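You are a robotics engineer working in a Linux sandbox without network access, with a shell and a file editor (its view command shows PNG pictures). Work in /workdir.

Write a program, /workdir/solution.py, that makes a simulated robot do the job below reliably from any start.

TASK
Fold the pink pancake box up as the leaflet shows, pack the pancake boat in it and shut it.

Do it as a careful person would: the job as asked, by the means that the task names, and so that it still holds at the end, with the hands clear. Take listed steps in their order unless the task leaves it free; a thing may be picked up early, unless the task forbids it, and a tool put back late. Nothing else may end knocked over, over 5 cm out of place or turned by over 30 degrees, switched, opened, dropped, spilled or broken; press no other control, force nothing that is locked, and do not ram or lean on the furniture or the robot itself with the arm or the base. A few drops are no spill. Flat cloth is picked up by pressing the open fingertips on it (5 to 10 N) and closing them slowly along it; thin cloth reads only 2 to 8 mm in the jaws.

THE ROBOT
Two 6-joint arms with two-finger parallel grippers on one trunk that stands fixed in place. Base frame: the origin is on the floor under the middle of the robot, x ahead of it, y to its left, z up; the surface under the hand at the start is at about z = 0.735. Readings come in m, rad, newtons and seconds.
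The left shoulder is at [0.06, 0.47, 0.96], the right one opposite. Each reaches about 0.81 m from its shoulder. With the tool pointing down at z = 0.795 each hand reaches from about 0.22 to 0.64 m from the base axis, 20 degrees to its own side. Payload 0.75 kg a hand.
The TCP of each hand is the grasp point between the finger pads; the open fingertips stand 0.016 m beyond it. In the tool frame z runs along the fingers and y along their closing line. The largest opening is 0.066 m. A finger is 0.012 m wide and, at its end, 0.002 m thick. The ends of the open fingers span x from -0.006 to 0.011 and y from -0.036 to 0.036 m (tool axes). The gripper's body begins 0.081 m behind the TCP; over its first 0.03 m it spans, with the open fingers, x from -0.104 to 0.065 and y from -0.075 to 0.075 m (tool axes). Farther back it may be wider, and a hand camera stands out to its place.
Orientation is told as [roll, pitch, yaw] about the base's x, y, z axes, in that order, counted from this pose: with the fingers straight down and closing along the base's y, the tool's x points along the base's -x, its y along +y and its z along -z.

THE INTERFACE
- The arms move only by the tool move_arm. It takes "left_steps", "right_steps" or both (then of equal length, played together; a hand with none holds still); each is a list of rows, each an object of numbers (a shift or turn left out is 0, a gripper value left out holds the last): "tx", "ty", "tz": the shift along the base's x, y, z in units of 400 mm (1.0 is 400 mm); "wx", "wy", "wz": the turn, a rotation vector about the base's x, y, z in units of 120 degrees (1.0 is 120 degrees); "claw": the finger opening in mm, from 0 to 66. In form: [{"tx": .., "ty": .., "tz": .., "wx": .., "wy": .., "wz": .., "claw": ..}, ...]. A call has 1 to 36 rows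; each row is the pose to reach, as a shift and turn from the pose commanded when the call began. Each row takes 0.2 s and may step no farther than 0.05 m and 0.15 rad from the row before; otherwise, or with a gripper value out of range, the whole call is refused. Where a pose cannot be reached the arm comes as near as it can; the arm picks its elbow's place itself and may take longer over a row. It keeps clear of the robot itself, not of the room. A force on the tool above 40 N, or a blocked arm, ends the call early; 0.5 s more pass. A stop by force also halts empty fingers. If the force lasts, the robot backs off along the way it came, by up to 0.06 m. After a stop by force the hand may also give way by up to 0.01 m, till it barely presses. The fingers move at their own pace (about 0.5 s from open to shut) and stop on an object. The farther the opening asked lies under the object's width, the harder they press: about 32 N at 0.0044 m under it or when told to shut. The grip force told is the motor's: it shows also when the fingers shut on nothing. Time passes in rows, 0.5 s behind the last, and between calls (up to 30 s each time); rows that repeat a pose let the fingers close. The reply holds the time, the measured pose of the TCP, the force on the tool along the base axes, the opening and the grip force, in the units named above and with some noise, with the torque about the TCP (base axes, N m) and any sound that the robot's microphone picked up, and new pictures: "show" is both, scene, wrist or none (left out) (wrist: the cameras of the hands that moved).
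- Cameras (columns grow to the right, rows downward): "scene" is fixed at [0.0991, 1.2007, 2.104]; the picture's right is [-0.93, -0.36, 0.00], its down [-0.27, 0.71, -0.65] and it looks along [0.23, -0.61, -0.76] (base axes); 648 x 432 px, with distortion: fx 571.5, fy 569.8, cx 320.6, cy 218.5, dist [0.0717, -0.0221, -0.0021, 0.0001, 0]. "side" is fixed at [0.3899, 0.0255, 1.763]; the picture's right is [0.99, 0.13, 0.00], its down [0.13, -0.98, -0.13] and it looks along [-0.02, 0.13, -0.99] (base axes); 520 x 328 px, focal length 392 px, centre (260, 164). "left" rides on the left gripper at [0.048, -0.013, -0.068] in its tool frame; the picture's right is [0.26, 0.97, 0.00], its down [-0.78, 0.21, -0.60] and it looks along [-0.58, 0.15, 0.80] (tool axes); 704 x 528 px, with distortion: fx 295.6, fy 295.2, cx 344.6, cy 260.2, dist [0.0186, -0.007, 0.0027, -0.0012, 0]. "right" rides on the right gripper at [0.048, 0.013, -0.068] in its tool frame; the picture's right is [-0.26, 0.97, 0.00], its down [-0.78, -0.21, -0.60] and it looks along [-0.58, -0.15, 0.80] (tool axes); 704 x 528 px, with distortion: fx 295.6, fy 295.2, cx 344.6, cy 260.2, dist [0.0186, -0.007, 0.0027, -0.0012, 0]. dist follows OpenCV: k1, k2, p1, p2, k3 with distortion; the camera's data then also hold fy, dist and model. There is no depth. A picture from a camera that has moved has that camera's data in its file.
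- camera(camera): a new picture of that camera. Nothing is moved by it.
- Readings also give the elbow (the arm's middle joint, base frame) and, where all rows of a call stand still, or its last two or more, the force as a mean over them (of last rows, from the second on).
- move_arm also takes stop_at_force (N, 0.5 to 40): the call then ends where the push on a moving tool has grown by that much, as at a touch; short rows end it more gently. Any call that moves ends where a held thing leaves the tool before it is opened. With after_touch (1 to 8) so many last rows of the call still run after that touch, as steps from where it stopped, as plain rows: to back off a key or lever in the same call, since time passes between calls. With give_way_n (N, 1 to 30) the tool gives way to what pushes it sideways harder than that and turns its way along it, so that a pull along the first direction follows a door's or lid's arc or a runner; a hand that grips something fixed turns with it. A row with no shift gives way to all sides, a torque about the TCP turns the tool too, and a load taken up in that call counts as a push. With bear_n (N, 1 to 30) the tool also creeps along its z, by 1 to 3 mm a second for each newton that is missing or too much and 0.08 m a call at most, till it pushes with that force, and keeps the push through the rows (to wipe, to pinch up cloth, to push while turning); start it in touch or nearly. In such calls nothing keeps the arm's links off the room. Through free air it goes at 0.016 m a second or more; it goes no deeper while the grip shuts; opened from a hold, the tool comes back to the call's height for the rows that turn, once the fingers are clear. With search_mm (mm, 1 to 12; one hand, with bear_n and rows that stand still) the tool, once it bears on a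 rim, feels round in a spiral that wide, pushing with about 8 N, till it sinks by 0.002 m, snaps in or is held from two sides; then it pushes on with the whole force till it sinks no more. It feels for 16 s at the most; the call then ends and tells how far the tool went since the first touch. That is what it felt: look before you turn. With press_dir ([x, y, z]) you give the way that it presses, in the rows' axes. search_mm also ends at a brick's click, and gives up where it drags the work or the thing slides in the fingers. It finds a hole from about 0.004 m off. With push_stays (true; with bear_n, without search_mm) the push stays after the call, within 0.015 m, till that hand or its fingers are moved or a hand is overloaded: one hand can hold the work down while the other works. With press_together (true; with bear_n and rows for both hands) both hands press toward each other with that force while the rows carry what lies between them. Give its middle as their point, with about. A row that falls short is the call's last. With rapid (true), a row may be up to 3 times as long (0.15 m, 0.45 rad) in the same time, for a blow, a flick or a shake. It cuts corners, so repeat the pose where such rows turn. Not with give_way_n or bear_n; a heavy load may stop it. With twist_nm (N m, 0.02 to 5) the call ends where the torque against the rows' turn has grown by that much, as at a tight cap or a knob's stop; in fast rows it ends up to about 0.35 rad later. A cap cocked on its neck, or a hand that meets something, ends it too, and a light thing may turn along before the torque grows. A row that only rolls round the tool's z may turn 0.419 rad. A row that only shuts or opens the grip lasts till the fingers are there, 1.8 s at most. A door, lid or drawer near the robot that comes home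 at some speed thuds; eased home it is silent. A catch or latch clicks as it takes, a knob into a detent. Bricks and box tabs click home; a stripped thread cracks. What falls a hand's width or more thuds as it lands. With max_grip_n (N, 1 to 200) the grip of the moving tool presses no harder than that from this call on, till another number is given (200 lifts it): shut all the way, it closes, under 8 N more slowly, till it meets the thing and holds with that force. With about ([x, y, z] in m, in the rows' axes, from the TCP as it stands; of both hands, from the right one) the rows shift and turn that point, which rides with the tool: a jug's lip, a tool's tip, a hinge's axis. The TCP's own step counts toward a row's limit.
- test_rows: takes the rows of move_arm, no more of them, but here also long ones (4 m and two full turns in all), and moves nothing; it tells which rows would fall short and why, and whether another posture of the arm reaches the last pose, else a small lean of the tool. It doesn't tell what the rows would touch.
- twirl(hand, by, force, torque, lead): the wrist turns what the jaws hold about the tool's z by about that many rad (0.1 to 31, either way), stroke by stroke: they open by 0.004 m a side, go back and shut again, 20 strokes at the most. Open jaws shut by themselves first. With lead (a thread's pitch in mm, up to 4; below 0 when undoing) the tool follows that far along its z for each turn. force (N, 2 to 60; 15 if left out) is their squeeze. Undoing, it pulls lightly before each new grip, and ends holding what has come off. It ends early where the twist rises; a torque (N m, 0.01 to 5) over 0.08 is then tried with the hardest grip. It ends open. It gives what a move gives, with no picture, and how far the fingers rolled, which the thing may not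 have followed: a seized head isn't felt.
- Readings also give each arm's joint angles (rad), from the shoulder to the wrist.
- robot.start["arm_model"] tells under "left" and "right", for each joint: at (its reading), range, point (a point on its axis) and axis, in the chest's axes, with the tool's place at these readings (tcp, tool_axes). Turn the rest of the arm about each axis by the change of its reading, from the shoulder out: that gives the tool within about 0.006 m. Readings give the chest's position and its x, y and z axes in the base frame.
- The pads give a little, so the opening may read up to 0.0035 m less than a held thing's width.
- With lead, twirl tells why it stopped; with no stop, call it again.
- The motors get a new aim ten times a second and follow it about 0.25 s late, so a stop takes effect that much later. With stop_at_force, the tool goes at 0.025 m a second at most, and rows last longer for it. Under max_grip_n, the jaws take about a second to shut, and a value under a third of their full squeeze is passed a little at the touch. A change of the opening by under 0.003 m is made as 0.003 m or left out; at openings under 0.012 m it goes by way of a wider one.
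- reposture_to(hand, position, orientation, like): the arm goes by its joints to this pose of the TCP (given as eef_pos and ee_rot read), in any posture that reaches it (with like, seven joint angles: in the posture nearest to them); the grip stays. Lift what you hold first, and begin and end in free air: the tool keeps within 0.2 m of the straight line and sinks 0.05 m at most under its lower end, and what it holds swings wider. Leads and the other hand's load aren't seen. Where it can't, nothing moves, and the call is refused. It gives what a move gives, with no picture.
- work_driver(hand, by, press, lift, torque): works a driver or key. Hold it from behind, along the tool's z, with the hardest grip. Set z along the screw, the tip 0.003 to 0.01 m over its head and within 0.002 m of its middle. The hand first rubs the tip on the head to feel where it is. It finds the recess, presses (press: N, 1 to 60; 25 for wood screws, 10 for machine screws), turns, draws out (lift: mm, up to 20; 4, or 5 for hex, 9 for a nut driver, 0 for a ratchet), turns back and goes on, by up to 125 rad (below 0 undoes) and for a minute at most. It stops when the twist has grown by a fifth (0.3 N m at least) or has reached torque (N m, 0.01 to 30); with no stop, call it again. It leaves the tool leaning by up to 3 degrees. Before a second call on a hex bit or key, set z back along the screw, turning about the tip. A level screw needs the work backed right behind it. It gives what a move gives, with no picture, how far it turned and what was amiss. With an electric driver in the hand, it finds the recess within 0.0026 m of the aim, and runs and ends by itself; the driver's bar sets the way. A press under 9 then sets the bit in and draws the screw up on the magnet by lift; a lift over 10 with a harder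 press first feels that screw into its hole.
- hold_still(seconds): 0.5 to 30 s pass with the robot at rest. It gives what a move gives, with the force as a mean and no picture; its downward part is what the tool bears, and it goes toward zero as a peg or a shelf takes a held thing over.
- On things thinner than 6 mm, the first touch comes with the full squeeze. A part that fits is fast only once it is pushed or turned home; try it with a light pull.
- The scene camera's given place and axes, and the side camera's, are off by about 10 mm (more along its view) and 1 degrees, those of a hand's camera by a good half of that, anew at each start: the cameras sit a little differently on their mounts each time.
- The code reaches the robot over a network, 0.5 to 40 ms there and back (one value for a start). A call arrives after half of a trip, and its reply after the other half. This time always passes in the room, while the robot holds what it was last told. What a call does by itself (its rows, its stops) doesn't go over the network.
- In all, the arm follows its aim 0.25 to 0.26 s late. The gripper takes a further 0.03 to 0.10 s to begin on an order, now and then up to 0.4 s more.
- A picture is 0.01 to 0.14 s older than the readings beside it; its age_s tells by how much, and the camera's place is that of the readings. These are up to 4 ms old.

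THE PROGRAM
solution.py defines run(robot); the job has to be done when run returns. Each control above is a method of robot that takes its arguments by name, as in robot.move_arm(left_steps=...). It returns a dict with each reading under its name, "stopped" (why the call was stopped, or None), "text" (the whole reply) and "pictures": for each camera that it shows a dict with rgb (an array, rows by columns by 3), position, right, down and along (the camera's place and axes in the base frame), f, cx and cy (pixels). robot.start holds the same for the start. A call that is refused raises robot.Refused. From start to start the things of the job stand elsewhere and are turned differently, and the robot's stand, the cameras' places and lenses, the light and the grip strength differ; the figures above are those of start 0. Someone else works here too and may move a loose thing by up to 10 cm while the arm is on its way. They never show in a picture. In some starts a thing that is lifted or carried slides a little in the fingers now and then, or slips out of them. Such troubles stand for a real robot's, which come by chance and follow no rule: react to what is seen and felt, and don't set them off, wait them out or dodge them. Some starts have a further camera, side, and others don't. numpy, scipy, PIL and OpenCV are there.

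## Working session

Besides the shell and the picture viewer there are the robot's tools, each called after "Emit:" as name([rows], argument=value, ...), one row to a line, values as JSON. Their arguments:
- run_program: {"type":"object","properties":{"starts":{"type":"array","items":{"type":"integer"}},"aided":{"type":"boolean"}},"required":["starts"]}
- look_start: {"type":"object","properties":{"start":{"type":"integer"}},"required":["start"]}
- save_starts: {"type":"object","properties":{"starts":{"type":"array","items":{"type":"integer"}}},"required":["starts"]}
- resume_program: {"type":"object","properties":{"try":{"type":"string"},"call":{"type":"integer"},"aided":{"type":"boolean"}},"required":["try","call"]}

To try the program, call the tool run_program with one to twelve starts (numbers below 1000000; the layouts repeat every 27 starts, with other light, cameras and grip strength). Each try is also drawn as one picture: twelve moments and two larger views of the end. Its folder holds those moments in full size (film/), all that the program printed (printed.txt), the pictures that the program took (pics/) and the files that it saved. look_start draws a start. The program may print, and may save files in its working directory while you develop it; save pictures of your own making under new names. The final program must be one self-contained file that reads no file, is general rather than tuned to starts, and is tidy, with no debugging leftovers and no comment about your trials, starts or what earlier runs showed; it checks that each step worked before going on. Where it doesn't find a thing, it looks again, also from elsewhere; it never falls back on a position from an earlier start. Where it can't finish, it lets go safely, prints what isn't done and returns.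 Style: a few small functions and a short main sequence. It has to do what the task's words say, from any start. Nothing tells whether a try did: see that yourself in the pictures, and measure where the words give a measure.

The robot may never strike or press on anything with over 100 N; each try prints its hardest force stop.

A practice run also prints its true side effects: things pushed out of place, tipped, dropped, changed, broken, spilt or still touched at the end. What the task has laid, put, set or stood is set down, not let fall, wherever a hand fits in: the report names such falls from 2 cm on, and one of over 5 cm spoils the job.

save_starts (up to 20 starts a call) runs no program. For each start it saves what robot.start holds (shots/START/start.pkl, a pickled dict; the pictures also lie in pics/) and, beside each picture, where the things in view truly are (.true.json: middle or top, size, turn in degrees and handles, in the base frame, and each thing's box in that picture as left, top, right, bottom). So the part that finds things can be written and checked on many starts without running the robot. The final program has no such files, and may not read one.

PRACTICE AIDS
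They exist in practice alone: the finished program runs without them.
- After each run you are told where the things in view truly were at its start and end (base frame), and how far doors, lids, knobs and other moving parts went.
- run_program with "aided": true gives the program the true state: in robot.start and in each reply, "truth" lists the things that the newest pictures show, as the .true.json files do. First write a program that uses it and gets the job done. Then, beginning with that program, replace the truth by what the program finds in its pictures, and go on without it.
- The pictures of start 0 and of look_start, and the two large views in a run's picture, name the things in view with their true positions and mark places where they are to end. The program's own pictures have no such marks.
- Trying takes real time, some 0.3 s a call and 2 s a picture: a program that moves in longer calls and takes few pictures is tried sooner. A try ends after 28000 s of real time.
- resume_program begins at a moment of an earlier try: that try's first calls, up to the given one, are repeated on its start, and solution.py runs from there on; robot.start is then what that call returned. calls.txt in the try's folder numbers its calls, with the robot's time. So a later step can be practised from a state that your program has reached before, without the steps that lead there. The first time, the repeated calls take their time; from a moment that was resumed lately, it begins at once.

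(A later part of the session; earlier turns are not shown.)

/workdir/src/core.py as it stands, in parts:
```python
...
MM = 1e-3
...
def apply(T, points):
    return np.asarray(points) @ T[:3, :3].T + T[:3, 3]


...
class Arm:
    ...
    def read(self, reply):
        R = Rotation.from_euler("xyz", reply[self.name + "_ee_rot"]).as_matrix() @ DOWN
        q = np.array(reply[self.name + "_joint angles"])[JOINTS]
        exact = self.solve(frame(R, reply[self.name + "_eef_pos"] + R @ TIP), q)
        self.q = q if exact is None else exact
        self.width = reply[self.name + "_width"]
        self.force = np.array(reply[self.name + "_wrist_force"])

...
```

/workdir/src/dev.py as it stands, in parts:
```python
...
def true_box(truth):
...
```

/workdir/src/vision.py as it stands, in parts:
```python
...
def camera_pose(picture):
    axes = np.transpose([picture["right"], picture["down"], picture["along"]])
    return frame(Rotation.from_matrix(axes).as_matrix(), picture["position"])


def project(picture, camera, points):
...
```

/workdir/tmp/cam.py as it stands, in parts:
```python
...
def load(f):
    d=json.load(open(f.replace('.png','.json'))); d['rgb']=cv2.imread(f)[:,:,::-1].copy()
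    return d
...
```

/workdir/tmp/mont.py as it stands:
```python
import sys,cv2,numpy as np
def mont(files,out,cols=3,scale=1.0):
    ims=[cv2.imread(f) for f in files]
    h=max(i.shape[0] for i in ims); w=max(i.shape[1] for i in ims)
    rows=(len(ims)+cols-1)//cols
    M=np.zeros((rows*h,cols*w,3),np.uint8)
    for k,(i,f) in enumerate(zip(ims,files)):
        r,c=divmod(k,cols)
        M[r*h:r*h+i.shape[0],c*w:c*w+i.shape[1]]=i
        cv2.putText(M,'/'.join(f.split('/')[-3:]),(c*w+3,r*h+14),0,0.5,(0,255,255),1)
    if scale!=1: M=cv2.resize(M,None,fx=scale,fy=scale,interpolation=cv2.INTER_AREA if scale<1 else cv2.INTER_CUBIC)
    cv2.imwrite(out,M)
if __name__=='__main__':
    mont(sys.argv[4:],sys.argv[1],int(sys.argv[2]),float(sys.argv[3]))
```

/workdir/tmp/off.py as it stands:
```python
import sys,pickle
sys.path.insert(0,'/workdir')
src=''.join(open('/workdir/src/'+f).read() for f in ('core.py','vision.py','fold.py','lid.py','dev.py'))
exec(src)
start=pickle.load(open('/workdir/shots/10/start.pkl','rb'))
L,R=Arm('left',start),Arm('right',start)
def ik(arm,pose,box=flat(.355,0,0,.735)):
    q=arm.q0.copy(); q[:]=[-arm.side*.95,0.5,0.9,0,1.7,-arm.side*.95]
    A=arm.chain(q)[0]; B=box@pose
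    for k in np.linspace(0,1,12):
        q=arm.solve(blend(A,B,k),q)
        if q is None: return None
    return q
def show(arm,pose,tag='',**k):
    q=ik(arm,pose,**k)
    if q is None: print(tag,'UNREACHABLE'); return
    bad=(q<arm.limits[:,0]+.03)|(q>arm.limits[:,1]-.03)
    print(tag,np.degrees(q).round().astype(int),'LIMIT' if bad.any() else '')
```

```bash
cd /workdir && python3 tmp/mont.py tmp/a.png 2 0.9 shots/0/pics/000_scene.png shots/0/pics/000_side.png shots/0/pics/000_left.png shots/0/pics/000_right.png; python3 -c "
import pickle,glob
for s in range(27):
    d=pickle.load(open(f'shots/{s}/start.pkl','rb'))
    import json
    t={x['name']:x for f in glob.glob(f'shots/{s}/pics/*.true.json') for x in json.load(open(f))['things']}
    b=t.get('pink pancake box'); bo=[v for k,v in t.items() if 'boat' in k]
    lf=[v for k,v in t.items() if 'leaflet' in k]
    print(s,list(d['pictures']),b['centre'],round(b['yaw']+90),bo[0]['centre'],bo[0]['yaw'],lf[0].get('centre') if lf else None,[round(x,2) for x in d['left_eef_pos']],[round(x,2) for x in d['right_eef_pos']])
print(list(t))
"
```

```text
0 ['scene', 'right', 'left', 'side'] [0.329, 0.236, 0.736] -8 [0.503, -0.078, 0.753] -80.0 None [0.35, 0.41, 0.99] [0.29, -0.02, 1.04]
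1 ['scene', 'right', 'left', 'side'] [0.364, 0.126, 0.736] 7 [0.552, -0.194, 0.753] 110.0 None [0.35, 0.23, 1.04] [0.33, -0.13, 1.03]
2 ['scene', 'right', 'left', 'side'] [0.41, 0.187, 0.736] 29 [0.555, -0.137, 0.753] 1.0 None [0.35, 0.22, 1.05] [0.35, -0.04, 1.03]
3 ['scene', 'right', 'left', 'side'] [0.319, 0.164, 0.736] 26 [0.505, -0.126, 0.753] 19.0 None [0.44, 0.34, 1.02] [0.34, -0.09, 1.01]
4 ['scene', 'right', 'left', 'side'] [0.341, 0.18, 0.736] 21 [0.49, -0.142, 0.753] -173.0 None [0.35, 0.24, 1.05] [0.35, -0.06, 1.0]
5 ['scene', 'right', 'left', 'side'] [0.333, 0.238, 0.736] 30 [0.505, -0.105, 0.753] -77.0 None [0.39, 0.35, 1.06] [0.29, -0.03, 1.06]
6 ['scene', 'right', 'left', 'side'] [0.312, 0.163, 0.736] -26 [0.488, -0.161, 0.753] 76.0 None [0.36, 0.21, 1.04] [0.34, -0.08, 1.01]
7 ['scene', 'right', 'left', 'side'] [0.306, -0.038, 0.736] 15 [0.481, -0.283, 0.753] -101.0 None [0.35, 0.03, 1.01] [0.41, -0.31, 1.03]
8 ['scene', 'right', 'left', 'side'] [0.347, -0.001, 0.736] -4 [0.487, -0.269, 0.753] -60.0 None [0.34, 0.11, 1.03] [0.37, -0.24, 0.98]
9 ['scene', 'right', 'left', 'side'] [0.319, 0.094, 0.736] -4 [0.505, -0.176, 0.753] -10.0 None [0.37, 0.2, 1.0] [0.33, -0.13, 0.99]
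10 ['scene', 'right', 'left', 'side'] [0.305, 0.002, 0.736] -2 [0.484, -0.24, 0.753] 55.0 None [0.34, 0.1, 1.05] [0.33, -0.25, 1.06]
11 ['scene', 'right', 'left', 'side'] [0.384, 0.145, 0.736] 8 [0.534, -0.209, 0.753] 98.0 None [0.42, 0.29, 1.01] [0.28, -0.06, 1.06]
12 ['scene', 'right', 'left', 'side'] [0.315, 0.059, 0.736] 38 [0.497, -0.224, 0.753] -84.0 None [0.27, 0.09, 1.07] [0.39, -0.15, 0.98]
13 ['scene', 'right', 'left', 'side'] [0.339, 0.23, 0.736] -34 [0.494, -0.076, 0.753] -178.0 None [0.43, 0.39, 1.05] [0.29, -0.01, 1.05]
14 ['scene', 'right', 'left', 'side'] [0.308, -0.013, 0.736] 28 [0.472, -0.275, 0.753] 104.0 None [0.34, 0.09, 0.99] [0.44, -0.31, 1.04]
15 ['scene', 'right', 'left', 'side'] [0.329, 0.118, 0.736] -27 [0.475, -0.196, 0.753] -92.0 None [0.36, 0.22, 1.05] [0.34, -0.07, 0.98]
16 ['scene', 'right', 'left', 'side'] [0.315, 0.027, 0.736] 24 [0.492, -0.247, 0.753] 1.0 None [0.27, 0.11, 1.06] [0.32, -0.15, 1.03]
17 ['scene', 'right', 'left', 'side'] [0.317, 0.054, 0.736] -2 [0.507, -0.256, 0.753] 41.0 None [0.27, 0.09, 1.06] [0.31, -0.73, 1.06]
18 ['scene', 'right', 'left', 'side'] [0.332, 0.184, 0.736] -9 [0.511, -0.114, 0.753] -112.0 None [0.39, 0.28, 1.04] [0.38, -0.63, 0.93]
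19 ['scene', 'right', 'left', 'side'] [0.375, 0.23, 0.736] -9 [0.5, -0.112, 0.753] 26.0 None [0.37, 0.32, 0.98] [0.35, -0.0, 0.97]
20 ['scene', 'right', 'left', 'side'] [0.336, 0.099, 0.736] -22 [0.514, -0.147, 0.753] 16.0 None [0.38, 0.18, 0.97] [0.34, -0.1, 1.0]
21 ['scene', 'right', 'left', 'side'] [0.408, 0.269, 0.736] 30 [0.574, -0.039, 0.753] -173.0 None [0.36, 0.38, 1.05] [0.4, -0.59, 0.96]
22 ['scene', 'right', 'left', 'side'] [0.307, 0.089, 0.736] -4 [0.501, -0.169, 0.753] -156.0 None [0.38, 0.17, 0.98] [0.33, -0.13, 0.99]
23 ['scene', 'right', 'left', 'side'] [0.34, 0.016, 0.736] -8 [0.513, -0.234, 0.753] -32.0 None [0.35, 0.06, 1.0] [0.42, -0.26, 1.0]
24 ['scene', 'right', 'left', 'side'] [0.324, 0.067, 0.736] 6 [0.491, -0.21, 0.753] 121.0 None [0.42, 0.23, 0.99] [0.27, -0.1, 1.07]
25 ['scene', 'right', 'left', 'side'] [0.312, -0.05, 0.736] 4 [0.461, -0.304, 0.753] -78.0 None [0.35, 0.03, 0.98] [0.39, -0.34, 1.04]
26 ['scene', 'right', 'left', 'side'] [0.351, 0.182, 0.736] -16 [0.513, -0.067, 0.753] 5.0 None [0.36, 0.32, 1.03] [0.35, -0.06, 1.0]
['pink pancake box', 'pancake boat', 'pink pancake box inside', 'pink pancake box right inner wall', 'pink pancake box right wall top', 'pink pancake box right back ear', 'pink pancake box right outer wall', 'pink pancake box left wall top', 'pink pancake box left outer wall', 'pink pancake box left inner wall', 'pink pancake box left front ear', 'pink pancake box left back ear', 'pink pancake box right lid wing', 'pink pancake box right front ear', 'pink pancake box front wall', 'pink pancake box back wall']
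```

View /workdir/tmp/a.png

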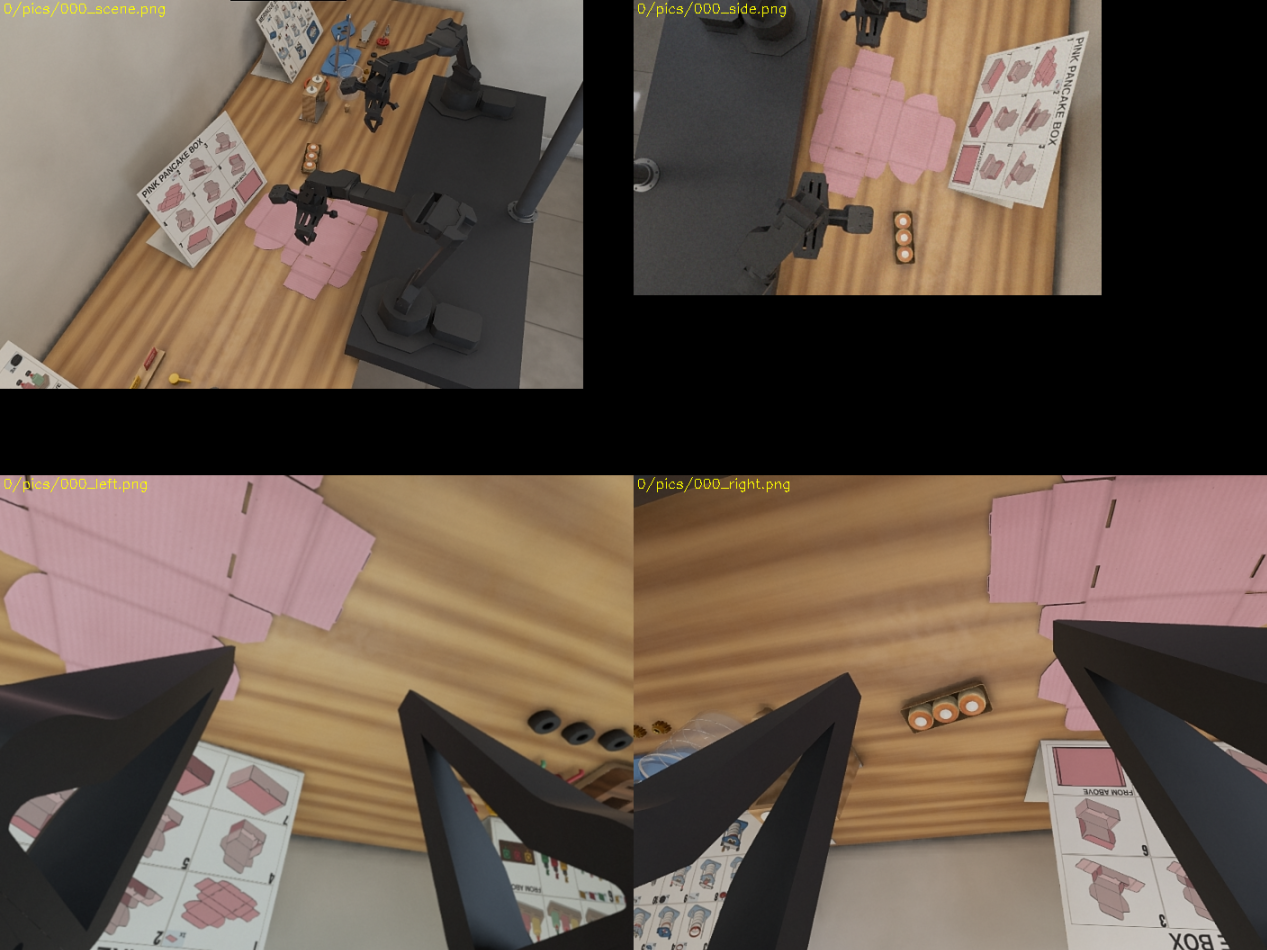

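```bash
cd /workdir && ls runs/039_start10/pics/*right*.png runs/039_start10/pics/*left*.png runs/043_start10/pics/*.png | tail -40 | tr '\n' ' '; python3 tmp/mont.py tmp/a.png 7 0.27 $(for s in $(seq 0 26); do echo shots/$s/pics/000_left.png; done) $(ls runs/039_start10/pics/*right*.png | tail -4) $(ls runs/043_start10/pics/*scene*.png | tail -4)
```

```text
runs/039_start10/pics/349_right.png runs/039_start10/pics/384_right.png runs/039_start10/pics/386_right.png runs/039_start10/pics/392_right.png runs/039_start10/pics/398_right.png runs/043_start10/pics/406_scene.png runs/043_start10/pics/407_side.png runs/043_start10/pics/417_side.png runs/043_start10/pics/419_side.png runs/043_start10/pics/421_side.png runs/043_start10/pics/423_side.png runs/043_start10/pics/424_scene.png runs/043_start10/pics/427_side.png runs/043_start10/pics/435_side.png runs/043_start10/pics/442_side.png runs/043_start10/pics/445_side.png runs/043_start10/pics/446_scene.png runs/043_start10/pics/451_side.png runs/043_start10/pics/457_side.png runs/043_start10/pics/458_scene.png runs/043_start10/pics/460_side.png runs/043_start10/pics/461_scene.png runs/043_start10/pics/463_side.png runs/043_start10/pics/464_scene.png runs/043_start10/pics/466_side.png runs/043_start10/pics/467_scene.png runs/043_start10/pics/469_side.png runs/043_start10/pics/470_scene.png runs/043_start10/pics/474_side.png runs/043_start10/pics/476_side.png runs/043_start10/pics/477_scene.png ls: cannot access 'runs/039_start10/pics/*left*.png': No such file or directory
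```

View /workdir/tmp/a.png

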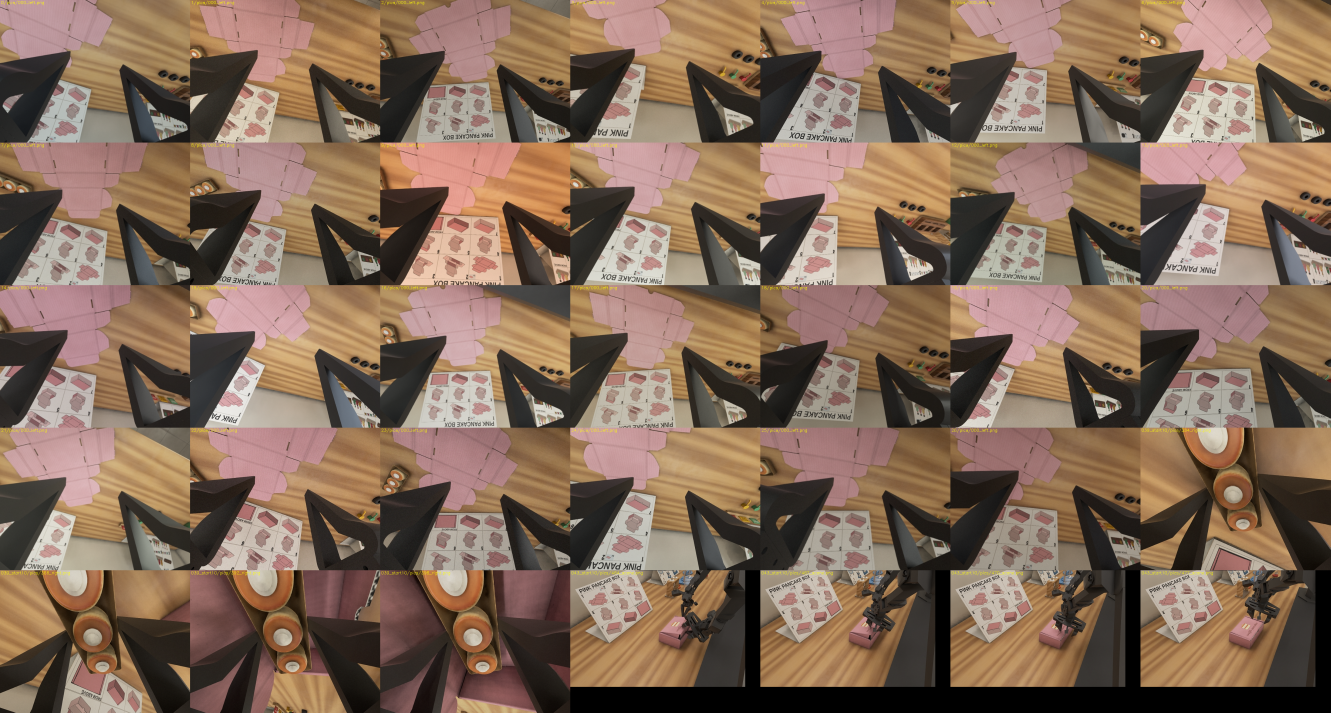

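```bash
cd /workdir && cat > tmp/col.py <<'E'
import sys,pickle,json,glob
exec(open('/workdir/tmp/off.py').read().split("start=pickle")[0])
def truth(s): return {x['name']:x for f in glob.glob(f'/workdir/shots/{s}/pics/*.true.json') for x in json.load(open(f))['things']}
for s in range(27):
    d=pickle.load(open(f'/workdir/shots/{s}/start.pkl','rb')); B=true_box(truth(s).values()); out=''
    for c in ('left','right','scene'):
        p=d['pictures'][c]; im=cv2.blur(p['rgb'].astype(np.float32),(3,3))+1; C=camera_pose(p)
        def samp(P):
            px=project(p,C,apply(B,P*MM)).round().astype(int); ok=(px>=0).all(1)&(px[:,0]<im.shape[1])&(px[:,1]<im.shape[0]); v=im[px[ok,1],px[ok,0]]; return v[(v[:,0]>80)&(v[:,0]>1.1*v[:,1])]
        g=np.random.rand(2000,3)
        pk=samp(np.c_[g[:,0]*280-80,g[:,1]*120-60,0*g[:,2]]); allv=im.reshape(-1,3)[::7]; w=allv[(allv[:,0]>1.4*allv[:,2])&(allv[:,0]>70)]
        dark=allv[(allv.max(1)<75)&(allv.max(1)>25)]
        f=lambda v:'%.2f %.2f %3d'%(np.median(v[:,0]/v[:,1]),np.median(v[:,2]/v[:,1]),np.median(v[:,1])) if len(v)>20 else '   -         '
        out+=' | P '+f(pk)+' W '+f(w)+' D '+f(dark)[:9]
    print('%2d'%s,out)
E
python3 tmp/col.py
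```

```text
 0  | P 1.24 1.04 152 W 1.23 0.69 130 D 1.04 0.98 | P 1.33 1.02 141 W 1.33 0.67 110 D 1.07 1.01 | P 1.33 1.01 133 W 1.32 0.67 112 D 1.02 1.00
 1  | P 1.37 0.95 143 W 1.36 0.66 132 D 1.15 0.82 | P 1.35 0.98 144 W 1.34 0.65 129 D 1.12 0.87 | P 1.35 1.01 148 W 1.33 0.67 123 D 1.05 0.95
 2  | P 1.30 0.99 137 W 1.30 0.65 115 D 1.09 0.90 | P 1.34 0.99 146 W 1.36 0.65 114 D 1.13 0.93 | P 1.26 1.02 167 W 1.25 0.69 142 D 0.99 0.97
 3  | P 1.30 0.98 152 W 1.31 0.66 133 D 1.13 0.86 | P 1.28 0.97 138 W 1.29 0.64 119 D 1.07 0.87 | P 1.34 0.95 151 W 1.35 0.63 130 D 1.04 0.89
 4  | P 1.31 1.04 141 W 1.29 0.69 116 D 1.05 0.97 | P 1.30 1.04 150 W 1.26 0.71 127 D 1.04 1.02 | P 1.32 1.05 142 W 1.28 0.72 118 D 0.99 1.03
 5  | P 1.27 1.01 151 W 1.31 0.67 125 D 1.11 0.90 | P 1.26 0.99 177 W 1.29 0.66 143 D 1.08 0.90 | P 1.25 1.02 155 W 1.28 0.68 132 D 1.03 0.95
 6  | P 1.28 0.99 169 W 1.29 0.67 138 D 1.08 0.87 | P 1.30 0.99 169 W 1.30 0.65 140 D 1.09 0.89 | P 1.30 0.98 149 W 1.29 0.66 130 D 1.02 0.90
 7  | P 1.33 0.98 135 W 1.33 0.66 114 D 1.06 0.95 | P 1.33 1.00 150 W 1.32 0.67 126 D 1.06 1.00 | P 1.36 0.95 138 W 1.34 0.64 118 D 1.01 0.95
 8  | P 1.25 1.01 148 W 1.27 0.68 126 D 1.13 0.85 | P 1.28 0.97 151 W 1.32 0.64 124 D 1.19 0.83 | P 1.28 0.97 159 W 1.30 0.66 131 D 1.04 0.91
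 9  | P 1.47 0.91 154 W 1.47 0.79 143 D 1.35 0.81 | P 1.26 0.98 146 W 1.29 0.64 118 D 1.10 0.93 | P 1.24 0.96 168 W 1.26 0.63 143 D 0.97 0.93
10  | P 1.26 1.01 165 W 1.27 0.68 136 D 1.09 0.87 | P 1.29 1.00 166 W 1.30 0.66 136 D 1.10 0.89 | P 1.36 0.99 140 W 1.36 0.66 115 D 1.07 0.93
11  | P 1.28 1.00 167 W 1.31 0.67 147 D 1.13 0.92 | P 1.35 0.97 149 W 1.37 0.66 126 D 1.13 0.95 | P 1.31 0.99 162 W 1.33 0.68 135 D 1.11 0.89
12  | P 1.27 0.98 142 W 1.26 0.66 119 D 1.01 0.93 | P 1.31 1.03 160 W 1.31 0.68 124 D 1.09 0.99 | P 1.25 1.05 161 W 1.23 0.70 140 D 0.95 1.02
13  | P 1.32 1.03 162 W 1.32 0.70 145 D 1.10 0.98 | P 1.30 1.04 163 W 1.30 0.70 137 D 1.02 1.05 | P 1.39 1.00 117 W 1.40 0.66  98 D 1.08 0.99
14  | P 1.32 1.06 140 W 1.32 0.71 115 D 1.12 0.94 | P 1.31 1.06 144 W 1.30 0.71 121 D 1.07 0.97 | P 1.28 1.08 144 W 1.27 0.72 117 D 1.00 1.02
15  | P 1.28 1.03 167 W 1.27 0.70 146 D 1.04 0.99 | P 1.28 1.02 149 W 1.26 0.69 124 D 1.02 1.03 | P 1.18 1.08 146 W 1.17 0.73 124 D 0.91 1.07
16  | P 1.22 1.01 169 W 1.27 0.68 141 D 1.05 0.94 | P 1.20 1.04 159 W 1.26 0.69 126 D 1.06 0.95 | P 1.22 1.02 168 W 1.28 0.69 136 D 1.04 0.93
17  | P 1.26 0.97 153 W 1.30 0.64 127 D 1.10 0.85 | P    -          W 1.30 0.66 139 D 1.09 0.86 | P 1.18 1.03 164 W 1.22 0.68 137 D 0.98 0.94
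18  | P 1.35 1.00 116 W 1.33 0.66  99 D 1.12 0.87 | P    -          W 1.35 0.65 123 D 1.11 0.85 | P 1.33 1.01 146 W 1.28 0.68 121 D 1.00 0.97
19  | P 1.29 1.03 159 W 1.29 0.69 135 D 1.14 0.91 | P 1.38 1.00 136 W 1.38 0.66 113 D 1.28 0.83 | P 1.30 1.03 150 W 1.30 0.69 125 D 1.01 0.98
20  | P 1.31 1.03 128 W 1.28 0.69 110 D 1.08 0.91 | P 1.18 1.10 137 W 1.15 0.73 116 D 0.92 1.01 | P 1.36 1.04 140 W 1.31 0.71 116 D 1.02 1.00
21  | P 1.24 1.01 173 W 1.25 0.68 148 D 1.04 0.89 | P    -          W 1.26 0.65 129 D 1.03 0.85 | P 1.27 1.01 169 W 1.28 0.68 140 D 1.02 0.92
22  | P 1.34 1.03 147 W 1.33 0.69 126 D 1.17 0.89 | P 1.34 1.03 176 W 1.33 0.69 145 D 1.14 0.92 | P 1.30 1.03 150 W 1.28 0.70 125 D 1.01 0.98
23  | P 1.34 1.02 133 W 1.32 0.68 107 D 1.10 0.92 | P 1.35 1.02 132 W 1.33 0.68 110 D 1.13 0.93 | P 1.37 1.00 133 W 1.36 0.66 106 D 1.09 0.89
24  | P 1.29 1.01 156 W 1.26 0.68 139 D 1.09 0.92 | P 1.35 0.99 149 W 1.34 0.66 124 D 1.07 0.94 | P 1.29 1.03 140 W 1.28 0.67 117 D 0.99 1.00
25  | P 1.35 1.00 124 W 1.33 0.66 102 D 1.09 0.90 | P 1.36 0.99 134 W 1.33 0.66 109 D 1.08 0.92 | P 1.34 1.00 133 W 1.31 0.67 110 D 1.04 0.92
26  | P 1.38 0.99 111 W 1.36 0.67 104 D 1.16 0.89 | P 1.40 1.00 141 W 1.39 0.66 121 D 1.14 0.94 | P 1.40 0.99 134 W 1.37 0.66 116 D 1.07 0.94
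```

```bash
cd /workdir && ls runs/004_start9/pics/*left.png | wc -l; python3 tmp/mont.py tmp/a.png 3 0.6 shots/9/pics/000_left.png $(ls runs/004_start9/pics/*left.png | sed -n '1p;3p;6p;9p') shots/19/pics/000_right.png
```

```text
33
```

View /workdir/tmp/a.png

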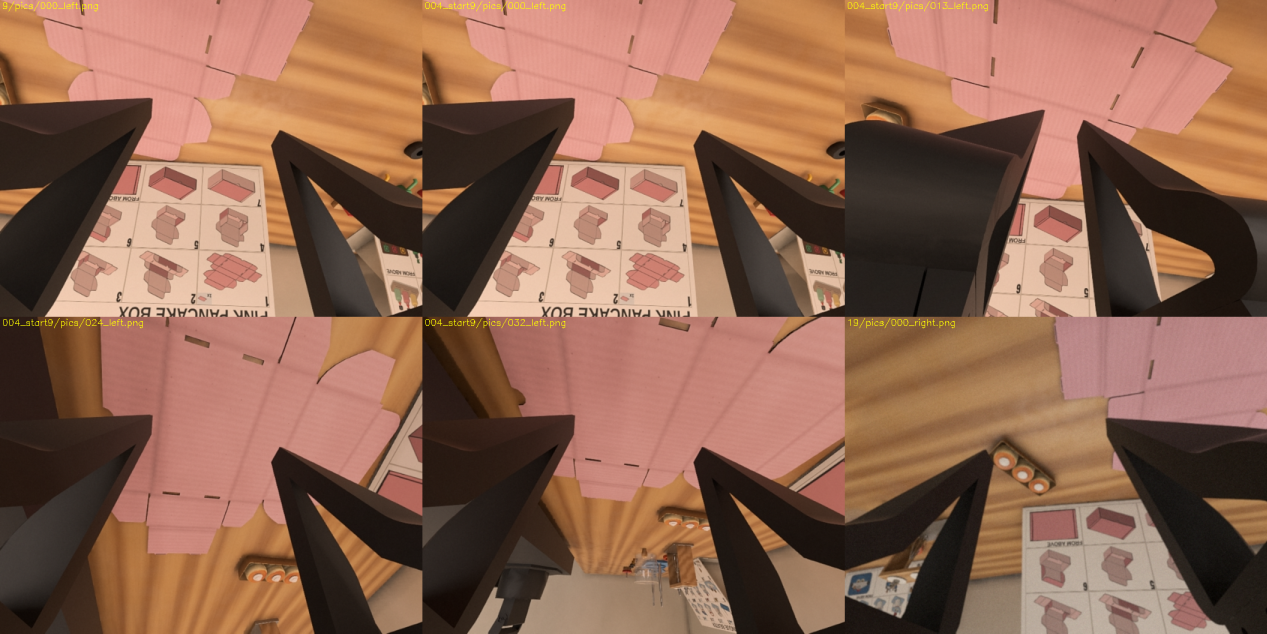

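```bash
cd /workdir/runs && for r in 029 031 032 036 037 039 043; do echo "== $r"; sed -n '/^def run/,$p' ${r}_start10/solution.py | cut -c1-170; grep -E "free|SAVED|SOUND" ${r}_start10/log.txt | sed -E 's/ \|.*//' | cut -c1-170 | tail -7; done; grep -E "free|wall" 041_start37/log.txt | sed -E 's/ \|.*//'; grep -h -i -m2 "heard" 037_start10/log.txt; python3 - <<'E'
import pickle
d=pickle.load(open('/workdir/shots/10/start.pkl','rb')); print(list(d))
E
```

```text
== 029
def run(robot):
    rig=restore(robot,'027_start10/held'); L,R=rig.arms
    leave(rig,L); locate(rig)
    lift_front(rig,R); locate(rig,'free')
    save(rig,'lifted')
    front=Crease(-59,-50,180,57.8,.5,90)
    travel(rig,R,front.pad(70,20,10,64),64)
    overfold(rig,R,front,160,8); locate(rig,'free')
    save(rig,'front')
    turn_front_ear(rig,R); state(rig,'free',['side','scene'])
    save(rig,'ear1')
#110 free box [61 1 0] -0.0 t0 LbE=90 RbE=98 RfE=16 bW=30 fW=22 lid=-1
SAVED lifted call 110
#116 free box [62 1 0] 0.6 t0 LbE=90 LfE=-45 RbE=98 RfE=-45 bW=30 fW=96 lid=-1
SAVED front call 116
#129 free box [118 74 0] 10.3 t0 LbE=90 LfE=-43 RbE=98 RfE=-45 Rlidwing=-1 bW=29 fW=82 lid=-1
SAVED ear1 call 129
== 031
def run(robot):
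    rig=restore(robot,'029_start10/front'); L,R=rig.arms
    locate(rig)
    for arm,other in ((R,L),(L,R)):
        rig.move({arm:[lifted(arm.goal,95),rig.box@mirrored(arm,-70,140,100,-90,15,90)]})
        leave(rig,other)
        hold_front(rig,other); locate(rig,'held')
        turn_front_ear(rig,arm); state(rig,'free',['side'])
        let_go(rig,other); locate(rig,'free')
    save(rig,'ears')
    for arm,other in ((R,L),(L,R)):
        rig.move({arm:[lifted(arm.goal,95),rig.box@mirrored(arm,0,170,100,0,15,90)]})
        leave(rig,other)
        hold_floor(rig,other); locate(rig,'held')
        crease_side(rig,arm); locate(rig,'free')
    leave(rig,R); state(rig,'',['scene','side'])
    save(rig,'sides')
#168   free box [58 0 0] -0.0 t0 LbE=90 LfE=101 RbE=98 RfE=101 RiW=16 bW=28 fW=82 lid=-1
#174   free box [60 4 0] 1.1 t0 LbE=90 LfE=100 RWt=1 RbE=98 RfE=101 RiW=19 RoW=23 bW=29 fW=82 lid=-1
#182 free box [61 3 0] 1.1 t0 LbE=90 LfE=100 RbE=98 RfE=101 RiW=17 Rlidwing=-1 RoW=17 bW=29 fW=82 lid=-1
#193   free box [55 10 0] 1.1 t0 LWt=-2 LbE=90 LfE=100 LiW=4 RbE=97 RfE=101 RiW=17 RoW=17 bW=28 fW=82 lid=-1
#199   free box [55 10 0] 1.1 t0 LWt=-2 LbE=90 LfE=100 LiW=4 RbE=97 RfE=101 RiW=17 RoW=17 bW=28 fW=82 lid=-1
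#207 free box [55 10 0] 1.1 t0 LWt=-2 LbE=90 LfE=100 LiW=4 RbE=97 RfE=101 RiW=17 RoW=17 bW=28 fW=82 lid=-1
SAVED sides call 210
== 032
def run(robot):
    rig=restore(robot,'031_start10/ears'); L,R=rig.arms
    locate(rig)
    for a,s in ((L,-180),(R,0)): travel(rig,a,mirrored(a,0,190,100,s,10,90),36,100)
    raise_back(rig,L); locate(rig,'raised')
    save(rig,'raised')
    lift_side(rig,R); locate(rig,'lifted')
    save(rig,'lifted')
    roll_side(rig,R)
    let_go(rig,R,30); state(rig,'free',['side','scene'])
    save(rig,'right')
SAVED raised call 172
#178   free box [56 3 1] -0.6 t0 LbE=93 LfE=103 RWt=3 RbE=98 RfE=101 RiW=13 bW=89 fW=84
#183   free box [54 4 1] -1.1 t0 LbE=93 LfE=103 RWt=4 RiW=14 Rlidwing=-1 RoW=25 bW=89 fW=84 lid=-1
SAVED lifted call 184
#203 free box [53 6 0] -1.7 t0 LbE=94 LfE=105 RWt=50 RbE=89 RfE=88 RiW=59 Rlidwing=-1 RoW=53 bW=90
SAVED right call 203
== 036
def run(robot):
    rig=restore(robot,'035_start10/right'); L,R=rig.arms; arm=R
    locate(rig)
    P=lambda z: upright(arm,92,z,0,0)[0]
    travel(rig,arm,P(68),0,75)
    for f in (3,6,10,15,20,25):
        work(rig, arm, [at(P(61), -f * UP, 0)], 2)
        state(rig,'  pressed',['side'])
    work(rig,arm,[P(61),P(80)],5); state(rig,'free',['side','right'])
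    print(rig.reply['text'])
    save(rig,'right')
#214 SOUND heard: click, click
#228 free box [53 5 0] -1.1 t0 LbE=94 LfE=104 RWt=93 RbE=90 RfE=90 RiW=86 Rlidwing=-1 RoW=90 bW=90
SAVED right call 228
== 037
def run(robot):
    rig=restore(robot,'036_start10/right'); L,R=rig.arms
    locate(rig)
    hold_side(rig,R); locate(rig,'held')
    let_go(rig,L,30); locate(rig,'let go')
    rig.move({L:[lifted(L.goal,110)]})
    travel(rig,L,mirrored(L,-30,190,110,-180,10,90),36,110)
    travel(rig,L,mirrored(L,-30,210,110,0,10,90),36,110); locate(rig)
    lift_side(rig,L); locate(rig,'lifted')
    roll_side(rig,L)
    let_go(rig,R,30); locate(rig,'free')
    for a in (L,R): travel(rig,a,mirrored(a,-60,190,130,0,10,90),66,110)
    state(rig,'free',['side','scene','left','right'])
    save(rig,'sides')
#251   free box [51 2 1] -1.1 t0 LWt=3 LbE=94 LfE=101 LiW=14 RWt=93 RbE=90 RfE=90 RiW=88 Rlidwing=-1 RoW=90 fW=88
#256   free box [51 2 0] -1.7 t0 LWt=4 LiW=15 LoW=26 RWt=93 RbE=90 RfE=90 RiW=87 Rlidwing=-1 RoW=90 bW=90 fW=88 lid=-1
#274   free box [51 1 0] -1.7 t0 LWt=76 LbE=90 LfE=90 LiW=104 LoW=90 RWt=94 RbE=90 RfE=90 RiW=87 Rlidwing=-1 RoW=90 fW=88
#279 SOUND heard: click, click
#283 free box [51 1 0] -1.1 t0 LWt=87 LbE=90 LfE=90 LiW=92 LoW=90 RWt=92 RbE=90 RfE=90 RiW=87 Rlidwing=-1 RoW=90 fW=89
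#292 free box [51 1 0] -1.1 t0 LWt=87 LbE=90 LfE=90 LiW=92 LoW=90 RWt=92 RbE=90 RfE=90 RiW=87 Rlidwing=-1 RoW=90 fW=89 lid=-1
SAVED sides call 292
== 039
def run(robot):
    rig=restore(robot,'037_start10/sides'); L,R=rig.arms
    locate(rig)
    hold_side(rig,R); locate(rig,'held')
    set_lid_back(rig,L); travel(rig,L,mirrored(L,-60,190,150,0,10,90),66,110)
    let_go(rig,R,30); locate(rig,'free'); save(rig,'back')
    rig.look('side'); t=[t for t in rig.reply_look['truth'] if 'boat' in t['name']][0]
    boat=inv(rig.W)@flat(*t['centre'][:2],np.radians(t['yaw']),.735)
    rig.move({R:[lifted(R.goal,110),rig.box@mirrored(R,-20,170,110,0,0,90)]})
    pack(rig,R,boat); locate(rig,'packed'); state(rig,'',['scene'])
    say([t for t in rig.reply_look['truth'] if 'boat' in t['name']])
    save(rig,'packed')
    for arm,other in ((L,R),(R,L)):
        rig.move({arm:[lifted(arm.goal,130),rig.box@mirrored(arm,-20,190,150,-45,15,90)]})
        rig.move({other:[lifted(other.goal,110),rig.box@mirrored(other,-20,170,110,0,25,90)]})
        hold_rim(rig,other); locate(rig,'held')
        fold_wing(rig,arm,-18); locate(rig,'free')
        if arm is L: leave(rig,other)
    save(rig,'wings')
#313 free box [53 -2 0] -1.7 t0 LWt=87 LfE=90 LoW=90 RWt=91 RbE=90 RfE=90 RiW=88 Rlidwing=-1 RoW=90 bW=89 fW=89 lid=-17
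SAVED back call 313
SAVED packed call 345
#365 free box [53 -2 0] -1.7 t0 LWt=87 LbE=90 LiW=92 Llidwing=1 RWt=91 RbE=90 RiW=88 Rlidwing=-1 RoW=90 bW=91 fW=89 lid=2
#387 free box [53 -2 0] -1.7 t0 LWt=87 LbE=90 LfE=90 LiW=92 Llidwing=1 LoW=90 RWt=91 RbE=90 Rlidwing=1 bW=91 fW=90 lid=2
SAVED wings call 387
== 043
def run(robot):
    rig=restore(robot,'039_start10/packed'); L,R=rig.arms
    locate(rig)
    tuck_wings(rig,-17); locate(rig,'free')
    save(rig,'wings')
    travel(rig,R,mirrored(R,0,170,110,0,38,90),0,110)
    hold_rim(rig,R); locate(rig,'held')
    crease_tuck(rig,L,rig.angles.get('lid',50)); locate(rig,'free')
    save(rig,'tuck')
    shut(rig,L); leave(rig,R,120); locate(rig,'free')
    rig.robot.hold_still(seconds=10); state(rig,'later',['side','scene'])
#366 free box [54 -3 0] -2.3 t0 LWt=87 LbE=90 LfE=90 LiW=92 Llidwing=82 LoW=90 RWt=91 RbE=90 RiW=88 Rlidwing=82 RoW=90 fW=89
SAVED wings call 366
#389 free box [52 -2 1] -1.7 t0 LWt=94 LfE=90 Llidwing=86 LoW=90 RWt=95 RbE=90 RiW=85 Rlidwing=86 RoW=90 bW=91 fW=90 lid=39 tuck=50
SAVED tuck call 389
#412 free box [52 -2 0] -2.3 t0 LWt=94 LfE=90 LiW=86 Llidwing=89 LoW=90 RWt=95 RbE=90 RiW=86 Rlidwing=88 RoW=90 fW=90 lid=91 tuck=88
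#41 free box [0 0 1] -0.0 t0 RbE=18
#47 free box [1 0 1] -0.0 t0 RbE=103
#63 free box [1 0 1] -0.0 t0 LbE=20 RbE=103
#69 free box [1 0 1] -0.0 t0 LbE=103 RbE=103
#83 wall box [1 0 0] -0.0 t0 LbE=103 RbE=103
#88 free box [0 0 1] -0.0 t0 LbE=103 RbE=103
#279 SOUND heard: click, click
['stopped', 'text', 't', 'left_eef_pos', 'left_ee_rot', 'left_wrist_force', 'left_wrist_torque', 'left_width', 'left_gripper_force', 'left_joint angles', 'left_elbow', 'right_eef_pos', 'right_ee_rot', 'right_wrist_force', 'right_wrist_torque', 'right_width', 'right_gripper_force', 'right_joint angles', 'right_elbow', 'chest position', 'chest axes', 'pictures', 'arm_model']
```

```bash
cd /workdir && ls runs/038_start10/pics/*right.png runs/037_start10/pics/*{left,right}.png; python3 - <<'E'
import cv2,numpy as np
a=cv2.imread('runs/039_start10/pics/384_right.png'); b=cv2.imread('shots/19/pics/000_right.png'); c=cv2.imread('runs/039_start10/pics/349_right.png')
b=cv2.resize(b[150:350,200:400],None,fx=2.64,fy=2.64,interpolation=cv2.INTER_CUBIC)
cv2.imwrite('tmp/a.png',np.hstack([a,b]))
import json
print([t for t in json.load(open('shots/19/pics/000_right.true.json'))['things'] if 'boat' in t['name']])
E
```

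```text
runs/037_start10/pics/278_right.png
runs/037_start10/pics/345_left.png
runs/037_start10/pics/346_right.png
runs/038_start10/pics/348_right.png
runs/038_start10/pics/380_right.png
runs/038_start10/pics/382_right.png
runs/038_start10/pics/386_right.png
runs/038_start10/pics/392_right.png
[{'name': 'pancake boat', 'centre': [0.5, -0.112, 0.753], 'size': [0.146, 0.056, 0.036], 'yaw': 26.0, 'tilt': 0, 'foot_top_z': [0.735, 0.771], 'box': [239, 204, 354, 299]}]
```

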